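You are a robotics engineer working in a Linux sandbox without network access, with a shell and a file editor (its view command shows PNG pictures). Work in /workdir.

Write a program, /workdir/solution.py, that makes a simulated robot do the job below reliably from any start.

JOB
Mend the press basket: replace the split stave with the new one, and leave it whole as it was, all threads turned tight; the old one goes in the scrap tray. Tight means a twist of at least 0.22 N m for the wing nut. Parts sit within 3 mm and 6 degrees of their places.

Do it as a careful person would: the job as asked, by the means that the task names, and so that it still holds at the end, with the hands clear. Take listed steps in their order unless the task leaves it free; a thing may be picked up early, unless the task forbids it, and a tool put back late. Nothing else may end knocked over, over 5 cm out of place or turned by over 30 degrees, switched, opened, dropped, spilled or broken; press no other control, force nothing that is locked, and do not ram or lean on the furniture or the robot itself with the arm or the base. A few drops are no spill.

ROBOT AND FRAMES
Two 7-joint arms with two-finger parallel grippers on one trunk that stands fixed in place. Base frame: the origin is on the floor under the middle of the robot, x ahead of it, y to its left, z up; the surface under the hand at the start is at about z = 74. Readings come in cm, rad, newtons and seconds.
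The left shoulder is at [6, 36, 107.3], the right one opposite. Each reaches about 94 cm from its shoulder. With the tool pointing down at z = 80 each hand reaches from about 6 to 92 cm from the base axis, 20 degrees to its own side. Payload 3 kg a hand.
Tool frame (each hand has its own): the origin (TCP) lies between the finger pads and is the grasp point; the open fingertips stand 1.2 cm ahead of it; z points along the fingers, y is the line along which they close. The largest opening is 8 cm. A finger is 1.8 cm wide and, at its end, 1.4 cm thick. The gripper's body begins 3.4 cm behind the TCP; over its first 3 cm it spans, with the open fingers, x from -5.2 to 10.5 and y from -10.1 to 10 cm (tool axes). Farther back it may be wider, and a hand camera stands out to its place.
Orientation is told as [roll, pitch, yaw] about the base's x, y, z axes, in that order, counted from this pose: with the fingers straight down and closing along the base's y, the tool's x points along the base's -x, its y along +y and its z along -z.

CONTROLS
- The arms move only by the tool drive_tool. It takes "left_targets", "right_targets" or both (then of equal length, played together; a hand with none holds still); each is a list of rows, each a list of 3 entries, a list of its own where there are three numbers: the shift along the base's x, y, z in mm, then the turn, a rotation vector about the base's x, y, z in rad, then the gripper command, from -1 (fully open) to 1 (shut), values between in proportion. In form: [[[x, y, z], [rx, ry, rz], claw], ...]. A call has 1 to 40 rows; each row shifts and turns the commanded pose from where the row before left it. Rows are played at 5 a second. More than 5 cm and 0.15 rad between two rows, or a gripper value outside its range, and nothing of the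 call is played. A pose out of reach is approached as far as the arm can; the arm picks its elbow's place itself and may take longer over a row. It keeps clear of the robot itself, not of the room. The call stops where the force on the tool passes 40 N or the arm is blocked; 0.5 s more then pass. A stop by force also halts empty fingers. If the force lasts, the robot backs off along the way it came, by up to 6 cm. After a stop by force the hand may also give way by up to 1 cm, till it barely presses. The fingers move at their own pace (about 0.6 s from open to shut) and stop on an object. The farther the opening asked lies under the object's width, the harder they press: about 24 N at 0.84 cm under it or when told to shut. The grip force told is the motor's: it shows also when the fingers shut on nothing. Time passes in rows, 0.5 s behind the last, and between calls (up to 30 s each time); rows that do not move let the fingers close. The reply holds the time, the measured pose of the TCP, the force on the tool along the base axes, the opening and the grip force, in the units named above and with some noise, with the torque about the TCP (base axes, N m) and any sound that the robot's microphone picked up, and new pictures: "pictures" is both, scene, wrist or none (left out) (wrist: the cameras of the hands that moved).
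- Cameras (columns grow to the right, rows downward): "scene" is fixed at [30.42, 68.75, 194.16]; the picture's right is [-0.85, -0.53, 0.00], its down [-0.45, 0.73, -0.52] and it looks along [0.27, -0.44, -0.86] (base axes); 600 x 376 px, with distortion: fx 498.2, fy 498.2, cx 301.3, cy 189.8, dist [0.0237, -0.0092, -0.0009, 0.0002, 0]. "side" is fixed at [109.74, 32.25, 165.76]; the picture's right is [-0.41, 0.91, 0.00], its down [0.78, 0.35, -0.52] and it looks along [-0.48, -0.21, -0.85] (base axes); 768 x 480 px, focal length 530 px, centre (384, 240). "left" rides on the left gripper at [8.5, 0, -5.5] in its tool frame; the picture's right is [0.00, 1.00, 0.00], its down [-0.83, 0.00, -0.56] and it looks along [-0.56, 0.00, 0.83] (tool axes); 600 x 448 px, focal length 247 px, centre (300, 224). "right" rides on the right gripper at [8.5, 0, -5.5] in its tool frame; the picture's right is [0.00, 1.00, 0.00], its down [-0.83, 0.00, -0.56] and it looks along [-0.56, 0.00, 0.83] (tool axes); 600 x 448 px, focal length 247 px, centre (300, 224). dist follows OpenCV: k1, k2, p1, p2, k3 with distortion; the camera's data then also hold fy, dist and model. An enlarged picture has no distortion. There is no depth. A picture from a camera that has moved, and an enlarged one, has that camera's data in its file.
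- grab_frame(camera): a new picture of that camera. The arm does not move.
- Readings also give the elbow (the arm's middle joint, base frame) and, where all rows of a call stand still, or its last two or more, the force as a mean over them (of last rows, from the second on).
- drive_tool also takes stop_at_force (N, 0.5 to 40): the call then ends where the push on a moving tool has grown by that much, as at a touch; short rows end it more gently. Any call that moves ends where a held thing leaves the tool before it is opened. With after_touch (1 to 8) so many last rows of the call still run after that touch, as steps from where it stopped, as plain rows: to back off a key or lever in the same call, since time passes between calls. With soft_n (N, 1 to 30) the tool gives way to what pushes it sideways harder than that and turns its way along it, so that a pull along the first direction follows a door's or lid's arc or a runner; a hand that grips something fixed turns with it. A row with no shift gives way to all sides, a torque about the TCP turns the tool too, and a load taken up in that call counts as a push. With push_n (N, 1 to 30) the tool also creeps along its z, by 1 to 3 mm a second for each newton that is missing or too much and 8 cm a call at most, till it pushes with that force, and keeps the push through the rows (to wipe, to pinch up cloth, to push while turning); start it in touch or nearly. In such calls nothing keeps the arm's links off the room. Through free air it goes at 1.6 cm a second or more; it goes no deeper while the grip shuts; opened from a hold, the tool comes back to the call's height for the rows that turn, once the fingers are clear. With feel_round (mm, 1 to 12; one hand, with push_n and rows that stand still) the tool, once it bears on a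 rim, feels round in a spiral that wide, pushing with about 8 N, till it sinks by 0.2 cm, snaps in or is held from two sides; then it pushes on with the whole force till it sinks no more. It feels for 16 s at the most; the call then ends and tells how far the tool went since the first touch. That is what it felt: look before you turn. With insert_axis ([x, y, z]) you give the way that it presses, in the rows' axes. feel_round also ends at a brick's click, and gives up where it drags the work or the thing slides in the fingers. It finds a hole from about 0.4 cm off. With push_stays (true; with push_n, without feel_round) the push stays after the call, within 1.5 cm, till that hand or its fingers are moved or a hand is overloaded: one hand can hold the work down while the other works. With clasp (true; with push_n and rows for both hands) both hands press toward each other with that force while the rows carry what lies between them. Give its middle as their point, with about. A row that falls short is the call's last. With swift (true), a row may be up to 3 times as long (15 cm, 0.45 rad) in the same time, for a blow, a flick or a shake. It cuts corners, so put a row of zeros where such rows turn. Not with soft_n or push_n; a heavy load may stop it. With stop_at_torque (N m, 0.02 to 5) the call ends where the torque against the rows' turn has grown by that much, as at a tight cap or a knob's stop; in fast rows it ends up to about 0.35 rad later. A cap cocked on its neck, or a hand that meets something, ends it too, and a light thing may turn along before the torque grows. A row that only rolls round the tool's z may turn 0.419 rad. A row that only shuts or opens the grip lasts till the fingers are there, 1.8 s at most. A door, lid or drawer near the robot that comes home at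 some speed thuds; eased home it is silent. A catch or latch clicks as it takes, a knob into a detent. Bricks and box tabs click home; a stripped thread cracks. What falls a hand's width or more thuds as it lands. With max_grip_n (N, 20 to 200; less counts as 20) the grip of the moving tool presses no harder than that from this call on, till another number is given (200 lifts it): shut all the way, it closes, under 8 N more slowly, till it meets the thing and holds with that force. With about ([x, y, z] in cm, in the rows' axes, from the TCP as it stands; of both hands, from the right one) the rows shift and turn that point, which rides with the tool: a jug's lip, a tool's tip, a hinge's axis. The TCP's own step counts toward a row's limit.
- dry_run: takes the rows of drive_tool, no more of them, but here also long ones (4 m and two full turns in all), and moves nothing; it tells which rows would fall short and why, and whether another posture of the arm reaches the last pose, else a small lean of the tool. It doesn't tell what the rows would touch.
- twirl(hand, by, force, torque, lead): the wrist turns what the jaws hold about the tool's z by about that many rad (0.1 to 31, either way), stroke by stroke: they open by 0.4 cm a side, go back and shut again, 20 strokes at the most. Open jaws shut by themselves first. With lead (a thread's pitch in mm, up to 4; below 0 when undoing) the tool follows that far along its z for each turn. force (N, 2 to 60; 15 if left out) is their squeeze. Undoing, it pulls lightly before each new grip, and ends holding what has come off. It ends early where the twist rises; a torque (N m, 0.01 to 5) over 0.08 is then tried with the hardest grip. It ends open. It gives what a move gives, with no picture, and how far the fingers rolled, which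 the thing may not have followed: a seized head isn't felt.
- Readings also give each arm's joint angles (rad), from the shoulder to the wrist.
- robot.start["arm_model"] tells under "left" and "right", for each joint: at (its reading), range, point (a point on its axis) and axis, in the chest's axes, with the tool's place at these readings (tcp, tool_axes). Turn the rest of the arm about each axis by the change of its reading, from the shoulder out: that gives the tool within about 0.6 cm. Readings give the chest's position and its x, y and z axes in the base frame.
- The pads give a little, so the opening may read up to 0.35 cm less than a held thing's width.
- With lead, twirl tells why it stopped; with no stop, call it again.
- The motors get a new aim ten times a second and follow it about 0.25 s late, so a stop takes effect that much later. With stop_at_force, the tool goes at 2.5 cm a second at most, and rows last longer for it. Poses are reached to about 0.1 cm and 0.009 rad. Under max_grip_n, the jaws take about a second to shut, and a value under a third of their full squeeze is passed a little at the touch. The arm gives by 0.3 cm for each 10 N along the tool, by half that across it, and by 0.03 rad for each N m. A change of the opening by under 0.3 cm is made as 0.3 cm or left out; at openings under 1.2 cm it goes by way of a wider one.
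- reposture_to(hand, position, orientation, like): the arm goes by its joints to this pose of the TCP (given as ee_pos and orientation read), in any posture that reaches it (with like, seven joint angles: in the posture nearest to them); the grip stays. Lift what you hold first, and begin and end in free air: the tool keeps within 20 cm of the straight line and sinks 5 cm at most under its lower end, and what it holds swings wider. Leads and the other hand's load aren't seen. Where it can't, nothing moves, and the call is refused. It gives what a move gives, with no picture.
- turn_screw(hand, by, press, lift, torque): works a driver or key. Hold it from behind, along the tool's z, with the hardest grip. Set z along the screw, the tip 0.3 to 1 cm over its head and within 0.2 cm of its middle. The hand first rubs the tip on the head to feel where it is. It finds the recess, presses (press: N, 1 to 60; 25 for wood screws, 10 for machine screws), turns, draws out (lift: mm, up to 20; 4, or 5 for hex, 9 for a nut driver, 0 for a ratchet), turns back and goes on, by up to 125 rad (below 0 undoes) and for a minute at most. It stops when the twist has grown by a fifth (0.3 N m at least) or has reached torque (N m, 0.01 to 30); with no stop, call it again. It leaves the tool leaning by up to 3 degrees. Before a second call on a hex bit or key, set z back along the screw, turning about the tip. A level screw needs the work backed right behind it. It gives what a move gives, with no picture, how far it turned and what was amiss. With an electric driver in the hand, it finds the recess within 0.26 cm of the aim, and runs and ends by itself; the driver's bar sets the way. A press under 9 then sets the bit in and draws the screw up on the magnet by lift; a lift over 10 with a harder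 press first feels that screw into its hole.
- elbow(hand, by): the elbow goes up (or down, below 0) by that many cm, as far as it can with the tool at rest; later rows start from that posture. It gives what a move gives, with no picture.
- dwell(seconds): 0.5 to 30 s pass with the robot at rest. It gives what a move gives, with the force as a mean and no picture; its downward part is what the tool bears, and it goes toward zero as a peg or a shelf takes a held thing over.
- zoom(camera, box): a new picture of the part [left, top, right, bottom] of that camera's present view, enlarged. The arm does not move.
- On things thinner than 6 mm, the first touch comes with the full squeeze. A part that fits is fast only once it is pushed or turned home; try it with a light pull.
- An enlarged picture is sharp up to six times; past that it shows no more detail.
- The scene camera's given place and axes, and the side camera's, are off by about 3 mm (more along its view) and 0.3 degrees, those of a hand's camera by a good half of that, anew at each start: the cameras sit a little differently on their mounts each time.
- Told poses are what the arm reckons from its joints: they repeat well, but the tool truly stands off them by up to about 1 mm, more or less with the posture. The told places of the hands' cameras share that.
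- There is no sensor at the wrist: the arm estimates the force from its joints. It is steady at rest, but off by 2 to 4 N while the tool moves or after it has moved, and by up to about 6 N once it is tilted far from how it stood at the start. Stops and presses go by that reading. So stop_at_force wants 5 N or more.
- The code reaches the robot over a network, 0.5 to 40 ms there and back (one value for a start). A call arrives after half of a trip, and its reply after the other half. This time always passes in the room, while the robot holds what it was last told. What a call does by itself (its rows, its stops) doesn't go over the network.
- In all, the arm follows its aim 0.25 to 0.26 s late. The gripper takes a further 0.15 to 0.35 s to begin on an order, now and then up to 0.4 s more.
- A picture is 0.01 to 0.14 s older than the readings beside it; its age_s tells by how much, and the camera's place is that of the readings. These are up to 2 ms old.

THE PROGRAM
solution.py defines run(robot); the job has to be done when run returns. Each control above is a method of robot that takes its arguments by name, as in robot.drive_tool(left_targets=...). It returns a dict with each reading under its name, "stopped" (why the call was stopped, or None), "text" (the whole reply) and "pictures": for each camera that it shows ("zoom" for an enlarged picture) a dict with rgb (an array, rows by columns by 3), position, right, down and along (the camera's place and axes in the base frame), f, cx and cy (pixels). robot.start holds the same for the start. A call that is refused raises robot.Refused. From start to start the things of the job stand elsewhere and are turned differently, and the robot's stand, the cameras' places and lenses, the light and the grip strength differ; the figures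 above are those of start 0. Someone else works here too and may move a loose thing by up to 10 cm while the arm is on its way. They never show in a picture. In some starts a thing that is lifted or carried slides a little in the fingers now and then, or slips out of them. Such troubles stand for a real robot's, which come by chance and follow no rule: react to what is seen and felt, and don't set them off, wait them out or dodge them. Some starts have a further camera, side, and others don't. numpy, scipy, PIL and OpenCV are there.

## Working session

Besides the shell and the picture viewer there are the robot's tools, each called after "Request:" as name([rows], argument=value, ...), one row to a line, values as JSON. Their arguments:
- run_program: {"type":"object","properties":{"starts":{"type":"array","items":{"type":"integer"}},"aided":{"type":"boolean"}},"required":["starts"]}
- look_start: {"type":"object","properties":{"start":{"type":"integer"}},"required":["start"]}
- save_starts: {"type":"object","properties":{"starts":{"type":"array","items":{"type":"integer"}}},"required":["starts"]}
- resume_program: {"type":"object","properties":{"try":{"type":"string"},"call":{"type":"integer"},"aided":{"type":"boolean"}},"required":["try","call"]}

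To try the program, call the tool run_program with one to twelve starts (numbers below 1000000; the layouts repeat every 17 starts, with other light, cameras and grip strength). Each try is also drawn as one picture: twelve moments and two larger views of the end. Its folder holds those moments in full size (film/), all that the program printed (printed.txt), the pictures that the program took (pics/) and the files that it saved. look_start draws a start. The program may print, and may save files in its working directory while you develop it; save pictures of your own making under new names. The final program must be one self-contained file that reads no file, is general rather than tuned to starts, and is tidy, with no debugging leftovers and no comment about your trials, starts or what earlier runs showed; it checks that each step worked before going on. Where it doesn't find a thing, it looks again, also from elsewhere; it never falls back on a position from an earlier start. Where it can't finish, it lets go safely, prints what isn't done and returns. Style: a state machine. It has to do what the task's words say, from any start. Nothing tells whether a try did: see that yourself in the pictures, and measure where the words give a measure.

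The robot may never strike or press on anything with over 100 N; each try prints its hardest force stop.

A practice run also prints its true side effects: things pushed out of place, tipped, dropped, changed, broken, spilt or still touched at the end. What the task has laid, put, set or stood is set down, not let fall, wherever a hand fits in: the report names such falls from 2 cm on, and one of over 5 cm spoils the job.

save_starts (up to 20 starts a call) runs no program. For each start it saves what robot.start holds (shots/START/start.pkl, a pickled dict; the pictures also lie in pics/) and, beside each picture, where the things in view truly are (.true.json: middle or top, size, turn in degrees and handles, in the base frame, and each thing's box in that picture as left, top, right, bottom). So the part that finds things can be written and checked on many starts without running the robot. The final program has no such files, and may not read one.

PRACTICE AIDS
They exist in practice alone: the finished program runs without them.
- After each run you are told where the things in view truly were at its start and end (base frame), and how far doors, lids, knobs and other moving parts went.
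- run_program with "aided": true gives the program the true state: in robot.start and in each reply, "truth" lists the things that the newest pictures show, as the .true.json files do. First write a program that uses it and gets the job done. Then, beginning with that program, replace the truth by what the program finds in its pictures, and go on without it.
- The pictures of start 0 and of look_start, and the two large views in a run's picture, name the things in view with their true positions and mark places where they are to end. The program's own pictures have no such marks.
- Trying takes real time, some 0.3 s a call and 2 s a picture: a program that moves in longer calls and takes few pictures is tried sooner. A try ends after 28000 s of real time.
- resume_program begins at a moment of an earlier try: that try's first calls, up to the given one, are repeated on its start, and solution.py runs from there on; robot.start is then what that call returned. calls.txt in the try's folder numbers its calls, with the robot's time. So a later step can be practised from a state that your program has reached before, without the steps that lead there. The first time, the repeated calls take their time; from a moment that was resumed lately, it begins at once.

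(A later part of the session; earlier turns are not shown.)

```bash
cd /workdir && ls -la . src dev runs && wc -l src/*.py
```

```text
.:
total 124
drwxr-xr-x  9 agent agent  4096 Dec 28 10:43 .
drwxr-xr-x 22 root  root   4096 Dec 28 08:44 ..
drwxr-xr-x  2 agent agent  4096 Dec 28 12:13 dev
drwxr-xr-x  4 agent agent  4096 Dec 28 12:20 old
drwxr-xr-x  2 agent agent  4096 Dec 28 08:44 pics
drwxr-xr-x 30 agent agent  4096 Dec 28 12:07 runs
drwxr-xr-x 19 agent agent  4096 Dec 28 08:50 shots
-rw-r--r--  1 agent agent 85422 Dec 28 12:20 solution.py
drwxr-xr-x  2 agent agent  4096 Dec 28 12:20 src
drwxr-xr-x  3 agent agent  4096 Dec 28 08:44 start0

dev:
total 8196
drwxr-xr-x 2 agent agent    4096 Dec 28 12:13 .
drwxr-xr-x 9 agent agent    4096 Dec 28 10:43 ..
-rw-r--r-- 1 agent agent    3655 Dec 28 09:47 base.py
-rwxr-xr-x 1 agent agent     581 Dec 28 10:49 build.sh
-rw-r--r-- 1 agent agent    2480 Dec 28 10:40 col.py
-rw-r--r-- 1 agent agent    2170 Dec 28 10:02 d1.py
-rw-r--r-- 1 agent agent    2306 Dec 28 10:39 d2.py
-rw-r--r-- 1 agent agent    3217 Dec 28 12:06 devlog.py
-rw-r--r-- 1 agent agent    3457 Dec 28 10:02 dims.py
-rw-r--r-- 1 agent agent    1103 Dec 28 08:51 e1.py
-rw-r--r-- 1 agent agent     947 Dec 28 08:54 e2.py
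-rw-r--r-- 1 agent agent    1696 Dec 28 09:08 e3.py
-rw-r--r-- 1 agent agent     974 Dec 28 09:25 e4.py
-rw-r--r-- 1 agent agent     551 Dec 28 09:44 e5.py
-rw-r--r-- 1 agent agent    2858 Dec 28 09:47 e6.py
-rw-r--r-- 1 agent agent    4188 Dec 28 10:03 e7.py
-rw-r--r-- 1 agent agent    1347 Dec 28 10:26 e8.py
-rw-r--r-- 1 agent agent     332 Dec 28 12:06 e9.py
-rw-r--r-- 1 agent agent     868 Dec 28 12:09 h1.py
-rwxr-xr-x 1 agent agent     235 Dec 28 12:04 lg.sh
-rw-r--r-- 1 agent agent    1117 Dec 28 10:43 lib.py
-rw-r--r-- 1 agent agent 3209751 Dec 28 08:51 m1.png
-rw-r--r-- 1 agent agent 2979738 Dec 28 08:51 m2.png
-rw-r--r-- 1 agent agent     438 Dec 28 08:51 mont.py
-rw-r--r-- 1 agent agent    1390 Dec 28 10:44 p1.py
-rw-r--r-- 1 agent agent     339 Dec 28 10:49 pick.py
-rw-r--r-- 1 agent agent     996 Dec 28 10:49 plan.py
-rw-r--r-- 1 agent agent     539 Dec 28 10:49 ptile.py
-rw-r--r-- 1 agent agent    1689 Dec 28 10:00 rect.py
-rw-r--r-- 1 agent agent     659 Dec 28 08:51 summ.py
-rw-r--r-- 1 agent agent 1946651 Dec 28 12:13 t.png
-rw-r--r-- 1 agent agent  110014 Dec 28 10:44 t2.png
-rw-r--r-- 1 agent agent     505 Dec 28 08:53 tile.py
-rw-r--r-- 1 agent agent     597 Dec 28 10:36 tq.py
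-rw-r--r-- 1 agent agent     753 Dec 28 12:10 v1.py
-rw-r--r-- 1 agent agent     368 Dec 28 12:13 v2.py
-rw-r--r-- 1 agent agent    1194 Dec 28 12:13 v3.py

runs:
total 120
drwxr-xr-x 30 agent agent 4096 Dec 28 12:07 .
drwxr-xr-x  9 agent agent 4096 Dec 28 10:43 ..
drwxr-xr-x  4 agent agent 4096 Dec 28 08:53 002_start7
drwxr-xr-x  4 agent agent 4096 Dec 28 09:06 003_start7
drwxr-xr-x  4 agent agent 4096 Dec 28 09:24 004_start7
drwxr-xr-x  4 agent agent 4096 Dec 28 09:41 005_start7
drwxr-xr-x  4 agent agent 4096 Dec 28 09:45 006_start0
drwxr-xr-x  4 agent agent 4096 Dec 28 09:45 006_start1
drwxr-xr-x  4 agent agent 4096 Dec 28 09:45 006_start2
drwxr-xr-x  4 agent agent 4096 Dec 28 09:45 006_start3
drwxr-xr-x  4 agent agent 4096 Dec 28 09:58 007_start7
drwxr-xr-x  4 agent agent 4096 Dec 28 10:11 008_start0
drwxr-xr-x  4 agent agent 4096 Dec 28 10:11 008_start1
drwxr-xr-x  4 agent agent 4096 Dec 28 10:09 008_start2
drwxr-xr-x  4 agent agent 4096 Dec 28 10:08 008_start3
drwxr-xr-x  4 agent agent 4096 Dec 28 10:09 008_start4
drwxr-xr-x  4 agent agent 4096 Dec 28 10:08 008_start5
drwxr-xr-x  4 agent agent 4096 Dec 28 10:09 008_start6
drwxr-xr-x  4 agent agent 4096 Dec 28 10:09 008_start7
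drwxr-xr-x  4 agent agent 4096 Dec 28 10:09 008_start8
drwxr-xr-x  4 agent agent 4096 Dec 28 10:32 009_start0
drwxr-xr-x  4 agent agent 4096 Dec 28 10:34 009_start1
drwxr-xr-x  4 agent agent 4096 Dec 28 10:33 009_start2
drwxr-xr-x  4 agent agent 4096 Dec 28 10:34 009_start3
drwxr-xr-x  4 agent agent 4096 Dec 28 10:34 009_start5
drwxr-xr-x  4 agent agent 4096 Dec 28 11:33 010_start0
drwxr-xr-x  4 agent agent 4096 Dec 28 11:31 010_start1
drwxr-xr-x  4 agent agent 4096 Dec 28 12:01 010_start2
drwxr-xr-x  4 agent agent 4096 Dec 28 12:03 010_start3
drwxr-xr-x  4 agent agent 4096 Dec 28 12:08 011_start2

src:
total 104
drwxr-xr-x 2 agent agent  4096 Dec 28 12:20 .
drwxr-xr-x 9 agent agent  4096 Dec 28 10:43 ..
-rw-r--r-- 1 agent agent  2448 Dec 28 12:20 10_geometry.py
-rw-r--r-- 1 agent agent  5698 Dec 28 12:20 20_shapes.py
-rw-r--r-- 1 agent agent  6548 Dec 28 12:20 30_parts.py
-rw-r--r-- 1 agent agent  7590 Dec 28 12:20 35_view.py
-rw-r--r-- 1 agent agent  7787 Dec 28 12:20 40_fit.py
-rw-r--r-- 1 agent agent 11830 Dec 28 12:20 50_arm.py
-rw-r--r-- 1 agent agent 15533 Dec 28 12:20 60_bench.py
-rw-r--r-- 1 agent agent  7211 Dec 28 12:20 65_handling.py
-rw-r--r-- 1 agent agent  2627 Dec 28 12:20 70_scrap.py
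-rw-r--r-- 1 agent agent 18150 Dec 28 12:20 80_job.py
  102 src/10_geometry.py
  122 src/20_shapes.py
  109 src/30_parts.py
  147 src/35_view.py
  156 src/40_fit.py
  254 src/50_arm.py
  293 src/60_bench.py
  147 src/65_handling.py
   47 src/70_scrap.py
  399 src/80_job.py
 1776 total
```

```bash
cd /workdir && cat src/00*.py src/10*.py src/20*.py src/30*.py
```

```text
import math
from collections import Counter, namedtuple
from functools import cached_property, lru_cache

import cv2
import numpy as np
from scipy import ndimage
from scipy.spatial import ConvexHull
from scipy.spatial.transform import Rotation

# --------------------------------------------------------------------------------------
# Poses (cm, rad)
# --------------------------------------------------------------------------------------
PI = math.pi
X, Y, Z = np.eye(3)
TOOL_DOWN = np.diag([-1.0, 1.0, -1.0])


def turn(vector):
    return Rotation.from_rotvec(np.asarray(vector, float)).as_matrix()


def turn_vector(matrix):
    return Rotation.from_matrix(matrix).as_rotvec()


def wrap(angle, period=2 * PI):
    return (angle + period / 2) % period - period / 2


def flat(angle):
    return np.array([math.cos(angle), math.sin(angle), 0.0])


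def bearing(vector):
    return math.atan2(vector[1], vector[0])


def length(vector):
    return float(np.linalg.norm(vector))


def unit(vector):
    return vector / max(length(vector), 1e-9)


def pointing(yaw, pitch=0.0):
    """Tool axes with the fingers down; a positive pitch swings the camera to look down."""
    return turn(yaw * Z) @ turn(pitch * Y) @ TOOL_DOWN


class Pose:
    def __init__(self, p=(0, 0, 0), R=None):
        self.p = np.array(p, float)
        self.R = np.eye(3) if R is None else np.array(R, float)

    def __mul__(self, other):
        return Pose(self(other.p), self.R @ other.R)

    def __call__(self, points):
        return np.asarray(points, float) @ self.R.T + self.p

    def inverse(self):
        return Pose(-self.R.T @ self.p, self.R.T)

    def shifted(self, shift):
        return Pose(self.p + shift, self.R)

    def nudged(self, step):
        """Shifted along and turned about its own axes."""
        return self * Pose(step[:3], turn(step[3:]))

    @property
    def yaw(self):
        return bearing(self.R[:, 0])

    @property
    def tilt(self):
        return math.acos(float(np.clip(self.R[2, 2], -1, 1)))


def upright(p, yaw):
    return Pose(p, turn(yaw * Z))


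def at_height(point, z):
    return np.array([point[0], point[1], z], float)


def slant(tool):
    """How far the fingers point away from straight down."""
    return PI - tool.tilt


def rising(tool):
    """The steepest way up that slides a thing out from between the jaws."""
    return unit(Z - tool.R[2, 1] * tool.R[:, 1])


HALF_TURN = upright((0, 0, 0), PI)


# --------------------------------------------------------------------------------------
# Shapes: unions of convex solids, with points sampled along their edges and inside them
# --------------------------------------------------------------------------------------
Edges = namedtuple("Edges", "point along face_a face_b sharp colour")
Filling = namedtuple("Filling", "point colour")


class Shape:
    def __init__(self, planes, edges=None, filling=None):
        self.planes, self.edges, self.filling = planes, edges, filling

    def __add__(self, other):
        return Shape(self.planes + other.planes,
                     Edges(*map(np.concatenate, zip(self.edges, other.edges))),
                     Filling(*map(np.concatenate, zip(self.filling, other.filling))))

    def placed(self, pose):
        planes = []
        for plane in self.planes:
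            normal = plane[:, :3] @ pose.R.T
            planes.append(np.column_stack([normal, plane[:, 3] - normal @ pose.p]))
        point, along, face_a, face_b, sharp, colour = self.edges
        edges = Edges(pose(point), along @ pose.R.T, face_a @ pose.R.T, face_b @ pose.R.T, sharp, colour)
        return Shape(planes, edges, Filling(pose(self.filling.point), self.filling.colour))

    def distance(self, points):
        """How far the points are outside the shape at the least; below zero inside it."""
        return np.min([(points @ p[:, :3].T + p[:, 3]).max(-1) for p in self.planes], 0)

    def contains(self, points, margin=1e-4):
        return self.distance(points) < margin

    def resting(self, rotation):
        """The pose, turned like this, in which the shape touches z = 0 with its middle over the origin."""
        points = self.edges.point @ turn(rotation).T
        return Pose(-at_height((points.min(0) + points.max(0)) / 2, points[:, 2].min()), turn(rotation))

    def hides(self, points, eye):
        """Which points lie behind a solid, seen from the eye."""
        rays = eye - points
        reach = np.linalg.norm(rays, axis=1)
        rays = rays / reach[:, None]
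        hidden = np.zeros(len(points), bool)
        for planes in self.planes:
            depth = planes[:, :3] @ points.T + planes[:, 3:] + 0.004
            rate = planes[:, :3] @ rays.T
            at = -depth / np.where(abs(rate) < 1e-9, 1e-9, rate)
            enter = np.where(rate < -1e-9, at, 0).max(0)
            leave = np.where(rate >= -1e-9, at, np.inf).min(0)
            hidden |= np.minimum(leave, reach) > np.maximum(enter, 0.02)
        return hidden


def along_edge(start, end, face_a, face_b, sharp, colour, spacing):
    span = end - start
    count = max(1, round(length(span) / spacing))
    return [(start + span * (i + 0.5) / count, span / length(span), face_a, face_b, sharp, colour)
            for i in range(count)]


def solid_shape(solids, spacing, colour="", marks=()):
    """solids: the corners of each convex solid; marks: closed outlines that lie on a top face."""
    hulls = [ConvexHull(solid) for solid in solids]
    shape = Shape([np.unique(hull.equations.round(6), axis=0) for hull in hulls])
    rows = []
    for hull in hulls:
        for i, (corners, others) in enumerate(zip(hull.simplices, hull.neighbors)):
            for k, j in enumerate(others):
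                a, b = hull.equations[i, :3], hull.equations[j, :3]
                if j > i and a @ b < 0.9999:
                    rows += along_edge(*hull.points[np.delete(corners, k)], a, b, a @ b < 0.9, colour, spacing)
    edges = Edges(*map(np.array, zip(*rows)))

    # Edges that are buried, or are nearly flat seams between two solids, do not show.
    angles = (np.arange(48) + 0.37)[:, None, None] * PI / 24
    around = np.cos(angles) * edges.face_a + np.sin(angles) * np.cross(edges.along, edges.face_a)
    filled = shape.contains(edges.point + 0.01 * around).sum(0)
    exposed = np.where(edges.sharp, (filled < 46) & (abs(filled - 24) > 2), filled <= 24)
    rows = [row for row, shown in zip(rows, exposed) if shown]
    for outline in marks:
        for start, end in zip(outline, np.roll(outline, -1, 0)):
            rows += along_edge(start, end, Z, Z, True, colour, spacing)
    shape.edges = Edges(*map(np.array, zip(*rows)))

    # The filling lies under the edges, as deep as the part's thickness allows.
    point, inward = edges.point[exposed], -(edges.face_a + edges.face_b)[exposed]
    inward /= np.linalg.norm(inward, axis=1)[:, None]
    inside = point + inward * np.where(shape.contains(point + 0.8 * inward, -0.3), 0.8, 0.25)[:, None]
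    inside = inside[shape.contains(inside)]
    shape.filling = Filling(inside, np.full(len(inside), colour))
    return shape


def circle(radius, z, sides=32, centre=(0, 0)):
    angles = np.arange(sides) * 2 * PI / sides
    return np.stack([centre[0] + radius * np.cos(angles), centre[1] + radius * np.sin(angles),
                     np.full(sides, float(z))], 1)


def decagon(apothem, z):
    return circle(apothem / math.cos(PI / 10), z, 10)


def rectangle(half_x, half_y, z, centre=(0, 0)):
    return np.array([[centre[0] + a * half_x, centre[1] + b * half_y, z]
                     for a, b in ((-1, -1), (1, -1), (1, 1), (-1, 1))], float)


def block(half_x, half_y, low, high, centre=(0, 0)):
    return np.vstack([rectangle(half_x, half_y, z, centre) for z in (low, high)])


def cylinder(radius, low, high, sides=32, centre=(0, 0)):
    return np.vstack([circle(radius, z, sides, centre) for z in (low, high)])


def ring(outlines):
    """The convex segments of a ring, from the outlines through its section's corners."""
    stack = np.array(outlines)
    return [np.vstack([stack[:, i - 1], stack[:, i]]) for i in range(stack.shape[1])]


# --------------------------------------------------------------------------------------
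# The parts. Each has its origin under its middle; the basket's x runs through the two rods.
# --------------------------------------------------------------------------------------
ROD_OFFSET, ROD_TOP = 8.6, 12.8
STAVE_LENGTH, STAVE_WIDTH, STAVE_THICKNESS = 10.0, 2.7, 1.2
STAVE_CIRCLE, STAVE_SEAT, HOLDER_SEAT = 5.8, 1.0, 0.8
HOOP_SEAT, HOOP_HEIGHT, HOOP_WALL = 9.8, 1.6, 2.3
NUT_SEAT, NUT_PERCH, NUT_SPAN, NUT_HUB, THREAD_PITCH = 11.4, 12.15, 4.2, 1.8, 0.125
PAN_RADIUS = 10.6
TRAY_HALF, TRAY_FLOOR, TRAY_RIM = np.array([9.0, 6.0]), 0.4, 3.2

RODS_AT = [(side * ROD_OFFSET, 0) for side in (1, -1)]
SLOTS = [upright(STAVE_CIRCLE * flat(a) + STAVE_SEAT * Z, a + PI / 2) for a in (np.arange(10) + 0.5) * PI / 5]
WING = [(0.7, 0.2), (1.2, 0.3), (2.1, 1.2), (2.1, 2.1), (1.8, 2.4), (1.2, 2.3), (0.7, 1.2)]
STAVE_CORNERS = np.vstack([block(1.35, 0.6, 0.2, 9.8), block(1.15, 0.4, 0, 10)])

NUT = solid_shape([cylinder(NUT_HUB / 2, 0, 1.2)]
                  + [np.array([[side * x, y, z] for x, z in WING for y in (-0.225, 0.225)]) for side in (1, -1)],
                  0.12, "brass", [circle(0.425, 1.2, 16)])
HOOP = solid_shape(ring([decagon(6.95, 0), decagon(6.95, 1.6), decagon(4.65, 1.6), decagon(4.65, 0)])
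                   + [block(1.4, 1.1, 1.0, 1.6, (side * 8.3, 0)) for side in (1, -1)],
                   0.3, "red", [circle(0.61, 1.6, 16, at) for at in RODS_AT])
ROD_TIP = solid_shape([np.vstack([cylinder(0.4, NUT_SEAT, 12.65, 24), circle(0.3, ROD_TOP, 24)])], 0.06, "grey")
PAN = (solid_shape(ring([circle(10.6, 0, 36), circle(10.6, 2.2, 36), circle(10.3, 2.2, 36), circle(10.3, 0, 36)])
                   + ring([decagon(6.8, 0), decagon(6.8, 2.4), decagon(4.7, 2.4), decagon(4.7, 0)])
                   + [cylinder(10.35, 0, 1.0, 36)], 0.5, "red")
       + solid_shape([cylinder(0.4, 1.0, 10.3, 12, at) for at in RODS_AT], 1.0)
       + solid_shape([cylinder(0.82, 10.2, 10.8, 6, at) for at in RODS_AT]
                     + [np.vstack([cylinder(0.4, 10.7, 12.65, 12, at), circle(0.3, ROD_TOP, 12, at)]) for at in RODS_AT],
                     0.2, "grey"))
STAVE = solid_shape([STAVE_CORNERS], 0.4, "wood")
OLD_STAVE = solid_shape([STAVE_CORNERS], 0.4, "weathered")
HOLDER = solid_shape([block(3.2, 2.55, -HOLDER_SEAT, 0), block(2.45, 1.35, -0.1, 1.6)], 0.3, "white")
TRAY = solid_shape([np.vstack([cylinder(1.1, 0, TRAY_RIM, 16, corner[:2])
                               for corner in rectangle(*(TRAY_HALF - 1.1), 0)])], 0.4, "grey")
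TRAY_WALLS = solid_shape(ring([rectangle(*(TRAY_HALF - inset), z) for inset in (0, 0.5) for z in (0, TRAY_RIM)])
                         + [block(*TRAY_HALF, 0, TRAY_FLOOR)], 0.6)
HOOP_ON_BASKET = upright(HOOP_SEAT * Z, 0)


def on_rod(rod, height, yaw=0.0):
    return upright((*RODS_AT[rod], height), yaw)


def finger_shape(width):
    """What the hand hides from its own camera, in the tool's frame."""
    near, solids = width / 2, [block(3.0, 10, -5, -3.4, (-2.1, 0))]
    for side in (1, -1):
        solids.append(block(1.0, 0.8, -1.5, 1.4, (0, side * (near + 0.78))))
        solids.append(np.vstack([rectangle(1.0, 0.9, -1.0, (0, side * (near + 0.95))),
                                 rectangle(1.0, 1.1 + 0.04 * width, -3.6, (0, side * (1.7 + 0.52 * width)))]))
    return solid_shape(solids, 5.0)


@lru_cache(None)
def hand_shape(width):
    """The room that the hand takes up: body, fittings, camera, flange and fingers."""
    solids = [np.vstack([rectangle(2.2, 10.4, -3.3), rectangle(3.2, 10.4, -11)]), block(1.4, 1.9, -8.5, -4.2, (-4, 0)),
              np.array([[x, y, z] for x, z in ((2, -8), (9.2, -4.2), (11.3, -6.8), (9, -9), (2, -11)) for y in (-2, 2)]),
              cylinder(4.8, -24, -10.5, 8), block(2.2, 5, -16, -11, (0, 5))]
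    for side in (1, -1):
        tip = (0, side * (width / 2 + 0.7))
        solids += [block(0.9, 0.7, -0.7, 1.2, tip),
                   np.vstack([rectangle(0.9, 0.7, -0.7, tip), rectangle(1.1, 0.9, -3.4, (0, side * (width / 2 + 1.7)))])]
    return solid_shape(solids, 0.8)


# --------------------------------------------------------------------------------------
# Ways to hold the parts, to set them down, and ways in which they may lie after a fall
# --------------------------------------------------------------------------------------
Grip = namedtuple("Grip", "tool width usual")  # the tool's pose in the part's frame
NUT_GRIP, HOOP_GRIP, STAVE_GRIP = 1.7, 1.45, 8.9  # the TCP's height over each part's foot
BY_HUB, BY_WINGS = 0.0, PI / 2  # the tool's yaw against the nut's
STEP = PI / 12


def grips_at(point, yaw, width, pitches=None):
    """Grips that shut on the point across yaw: the usual ones from above, or the pitched ones."""
    return [Grip(Pose(point, pointing(yaw + half, pitch * STEP)), width, pitches is None)
            for half in (0, PI) for pitch in pitches or [0]]


def opening_for(width):
    return min(width + 2.2, 5.7)


NUT_GRIPS = (grips_at(NUT_GRIP * Z, BY_WINGS, NUT_SPAN) + grips_at(NUT_GRIP * Z, BY_HUB, NUT_HUB, range(-3, 4))
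             + [grip for skew in (0, -0.25, 0.25) for grip in grips_at(NUT_GRIP * Z, BY_WINGS + skew, NUT_SPAN, range(24))])
HOOP_GRIPS = [grip for yaw in np.array([0, 5, 1, 4, 6, 9]) * PI / 5
              for grip in grips_at(STAVE_CIRCLE * flat(yaw + PI / 2) + HOOP_GRIP * Z, yaw, HOOP_WALL)]
STAVE_GRIPS = (grips_at(STAVE_GRIP * Z, 0, STAVE_THICKNESS)
               + [grip for yaw, width in ((0, STAVE_THICKNESS), (PI / 2, STAVE_WIDTH))
                  for height, pitches in ((STAVE_GRIP, range(-6, 7)), (STAVE_LENGTH - STAVE_GRIP, range(6, 19)),
                                          (STAVE_LENGTH / 2, (*range(3, 10), *range(15, 22))))
                  for grip in grips_at(height * Z, yaw, width, pitches)])

# A rest is (cost, turn from upright). A nut let go with a small lean settles on its foot.
ON_ITS_SIDE = [side * PI / 2 * axis for side in (1, -1) for axis in (X, Y)]
NUT_RESTS = [(0, 0 * X)] + [(cost, side * lean * X) for side in (1, -1) for cost, lean in ((0.4, STEP), (2, 2 * STEP), (5, PI / 2))]
HOOP_RESTS = [(0, 0 * X)]
NEW_RESTS = [(0, 0 * X), (1, PI * X)] + [(5, rotation) for rotation in ON_ITS_SIDE]
OLD_RESTS = [(5, 0 * X)] + [(0, rotation) for rotation in ON_ITS_SIDE]

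NUT_FALLS = [0 * X, PI / 2 * X, PI * X]
HOOP_FALLS = [0 * X] + [lean * axis for lean in (0.3, 0.6) for axis in (X, Y)]
STAVE_FALLS = [0 * X] + [k * STEP * axis for k in range(1, 7) for axis in (X, Y)]
END_OVER_END = Pose(STAVE_LENGTH * Z, turn(PI * X))

cat: 'src/00*.py': No such file or directory
```

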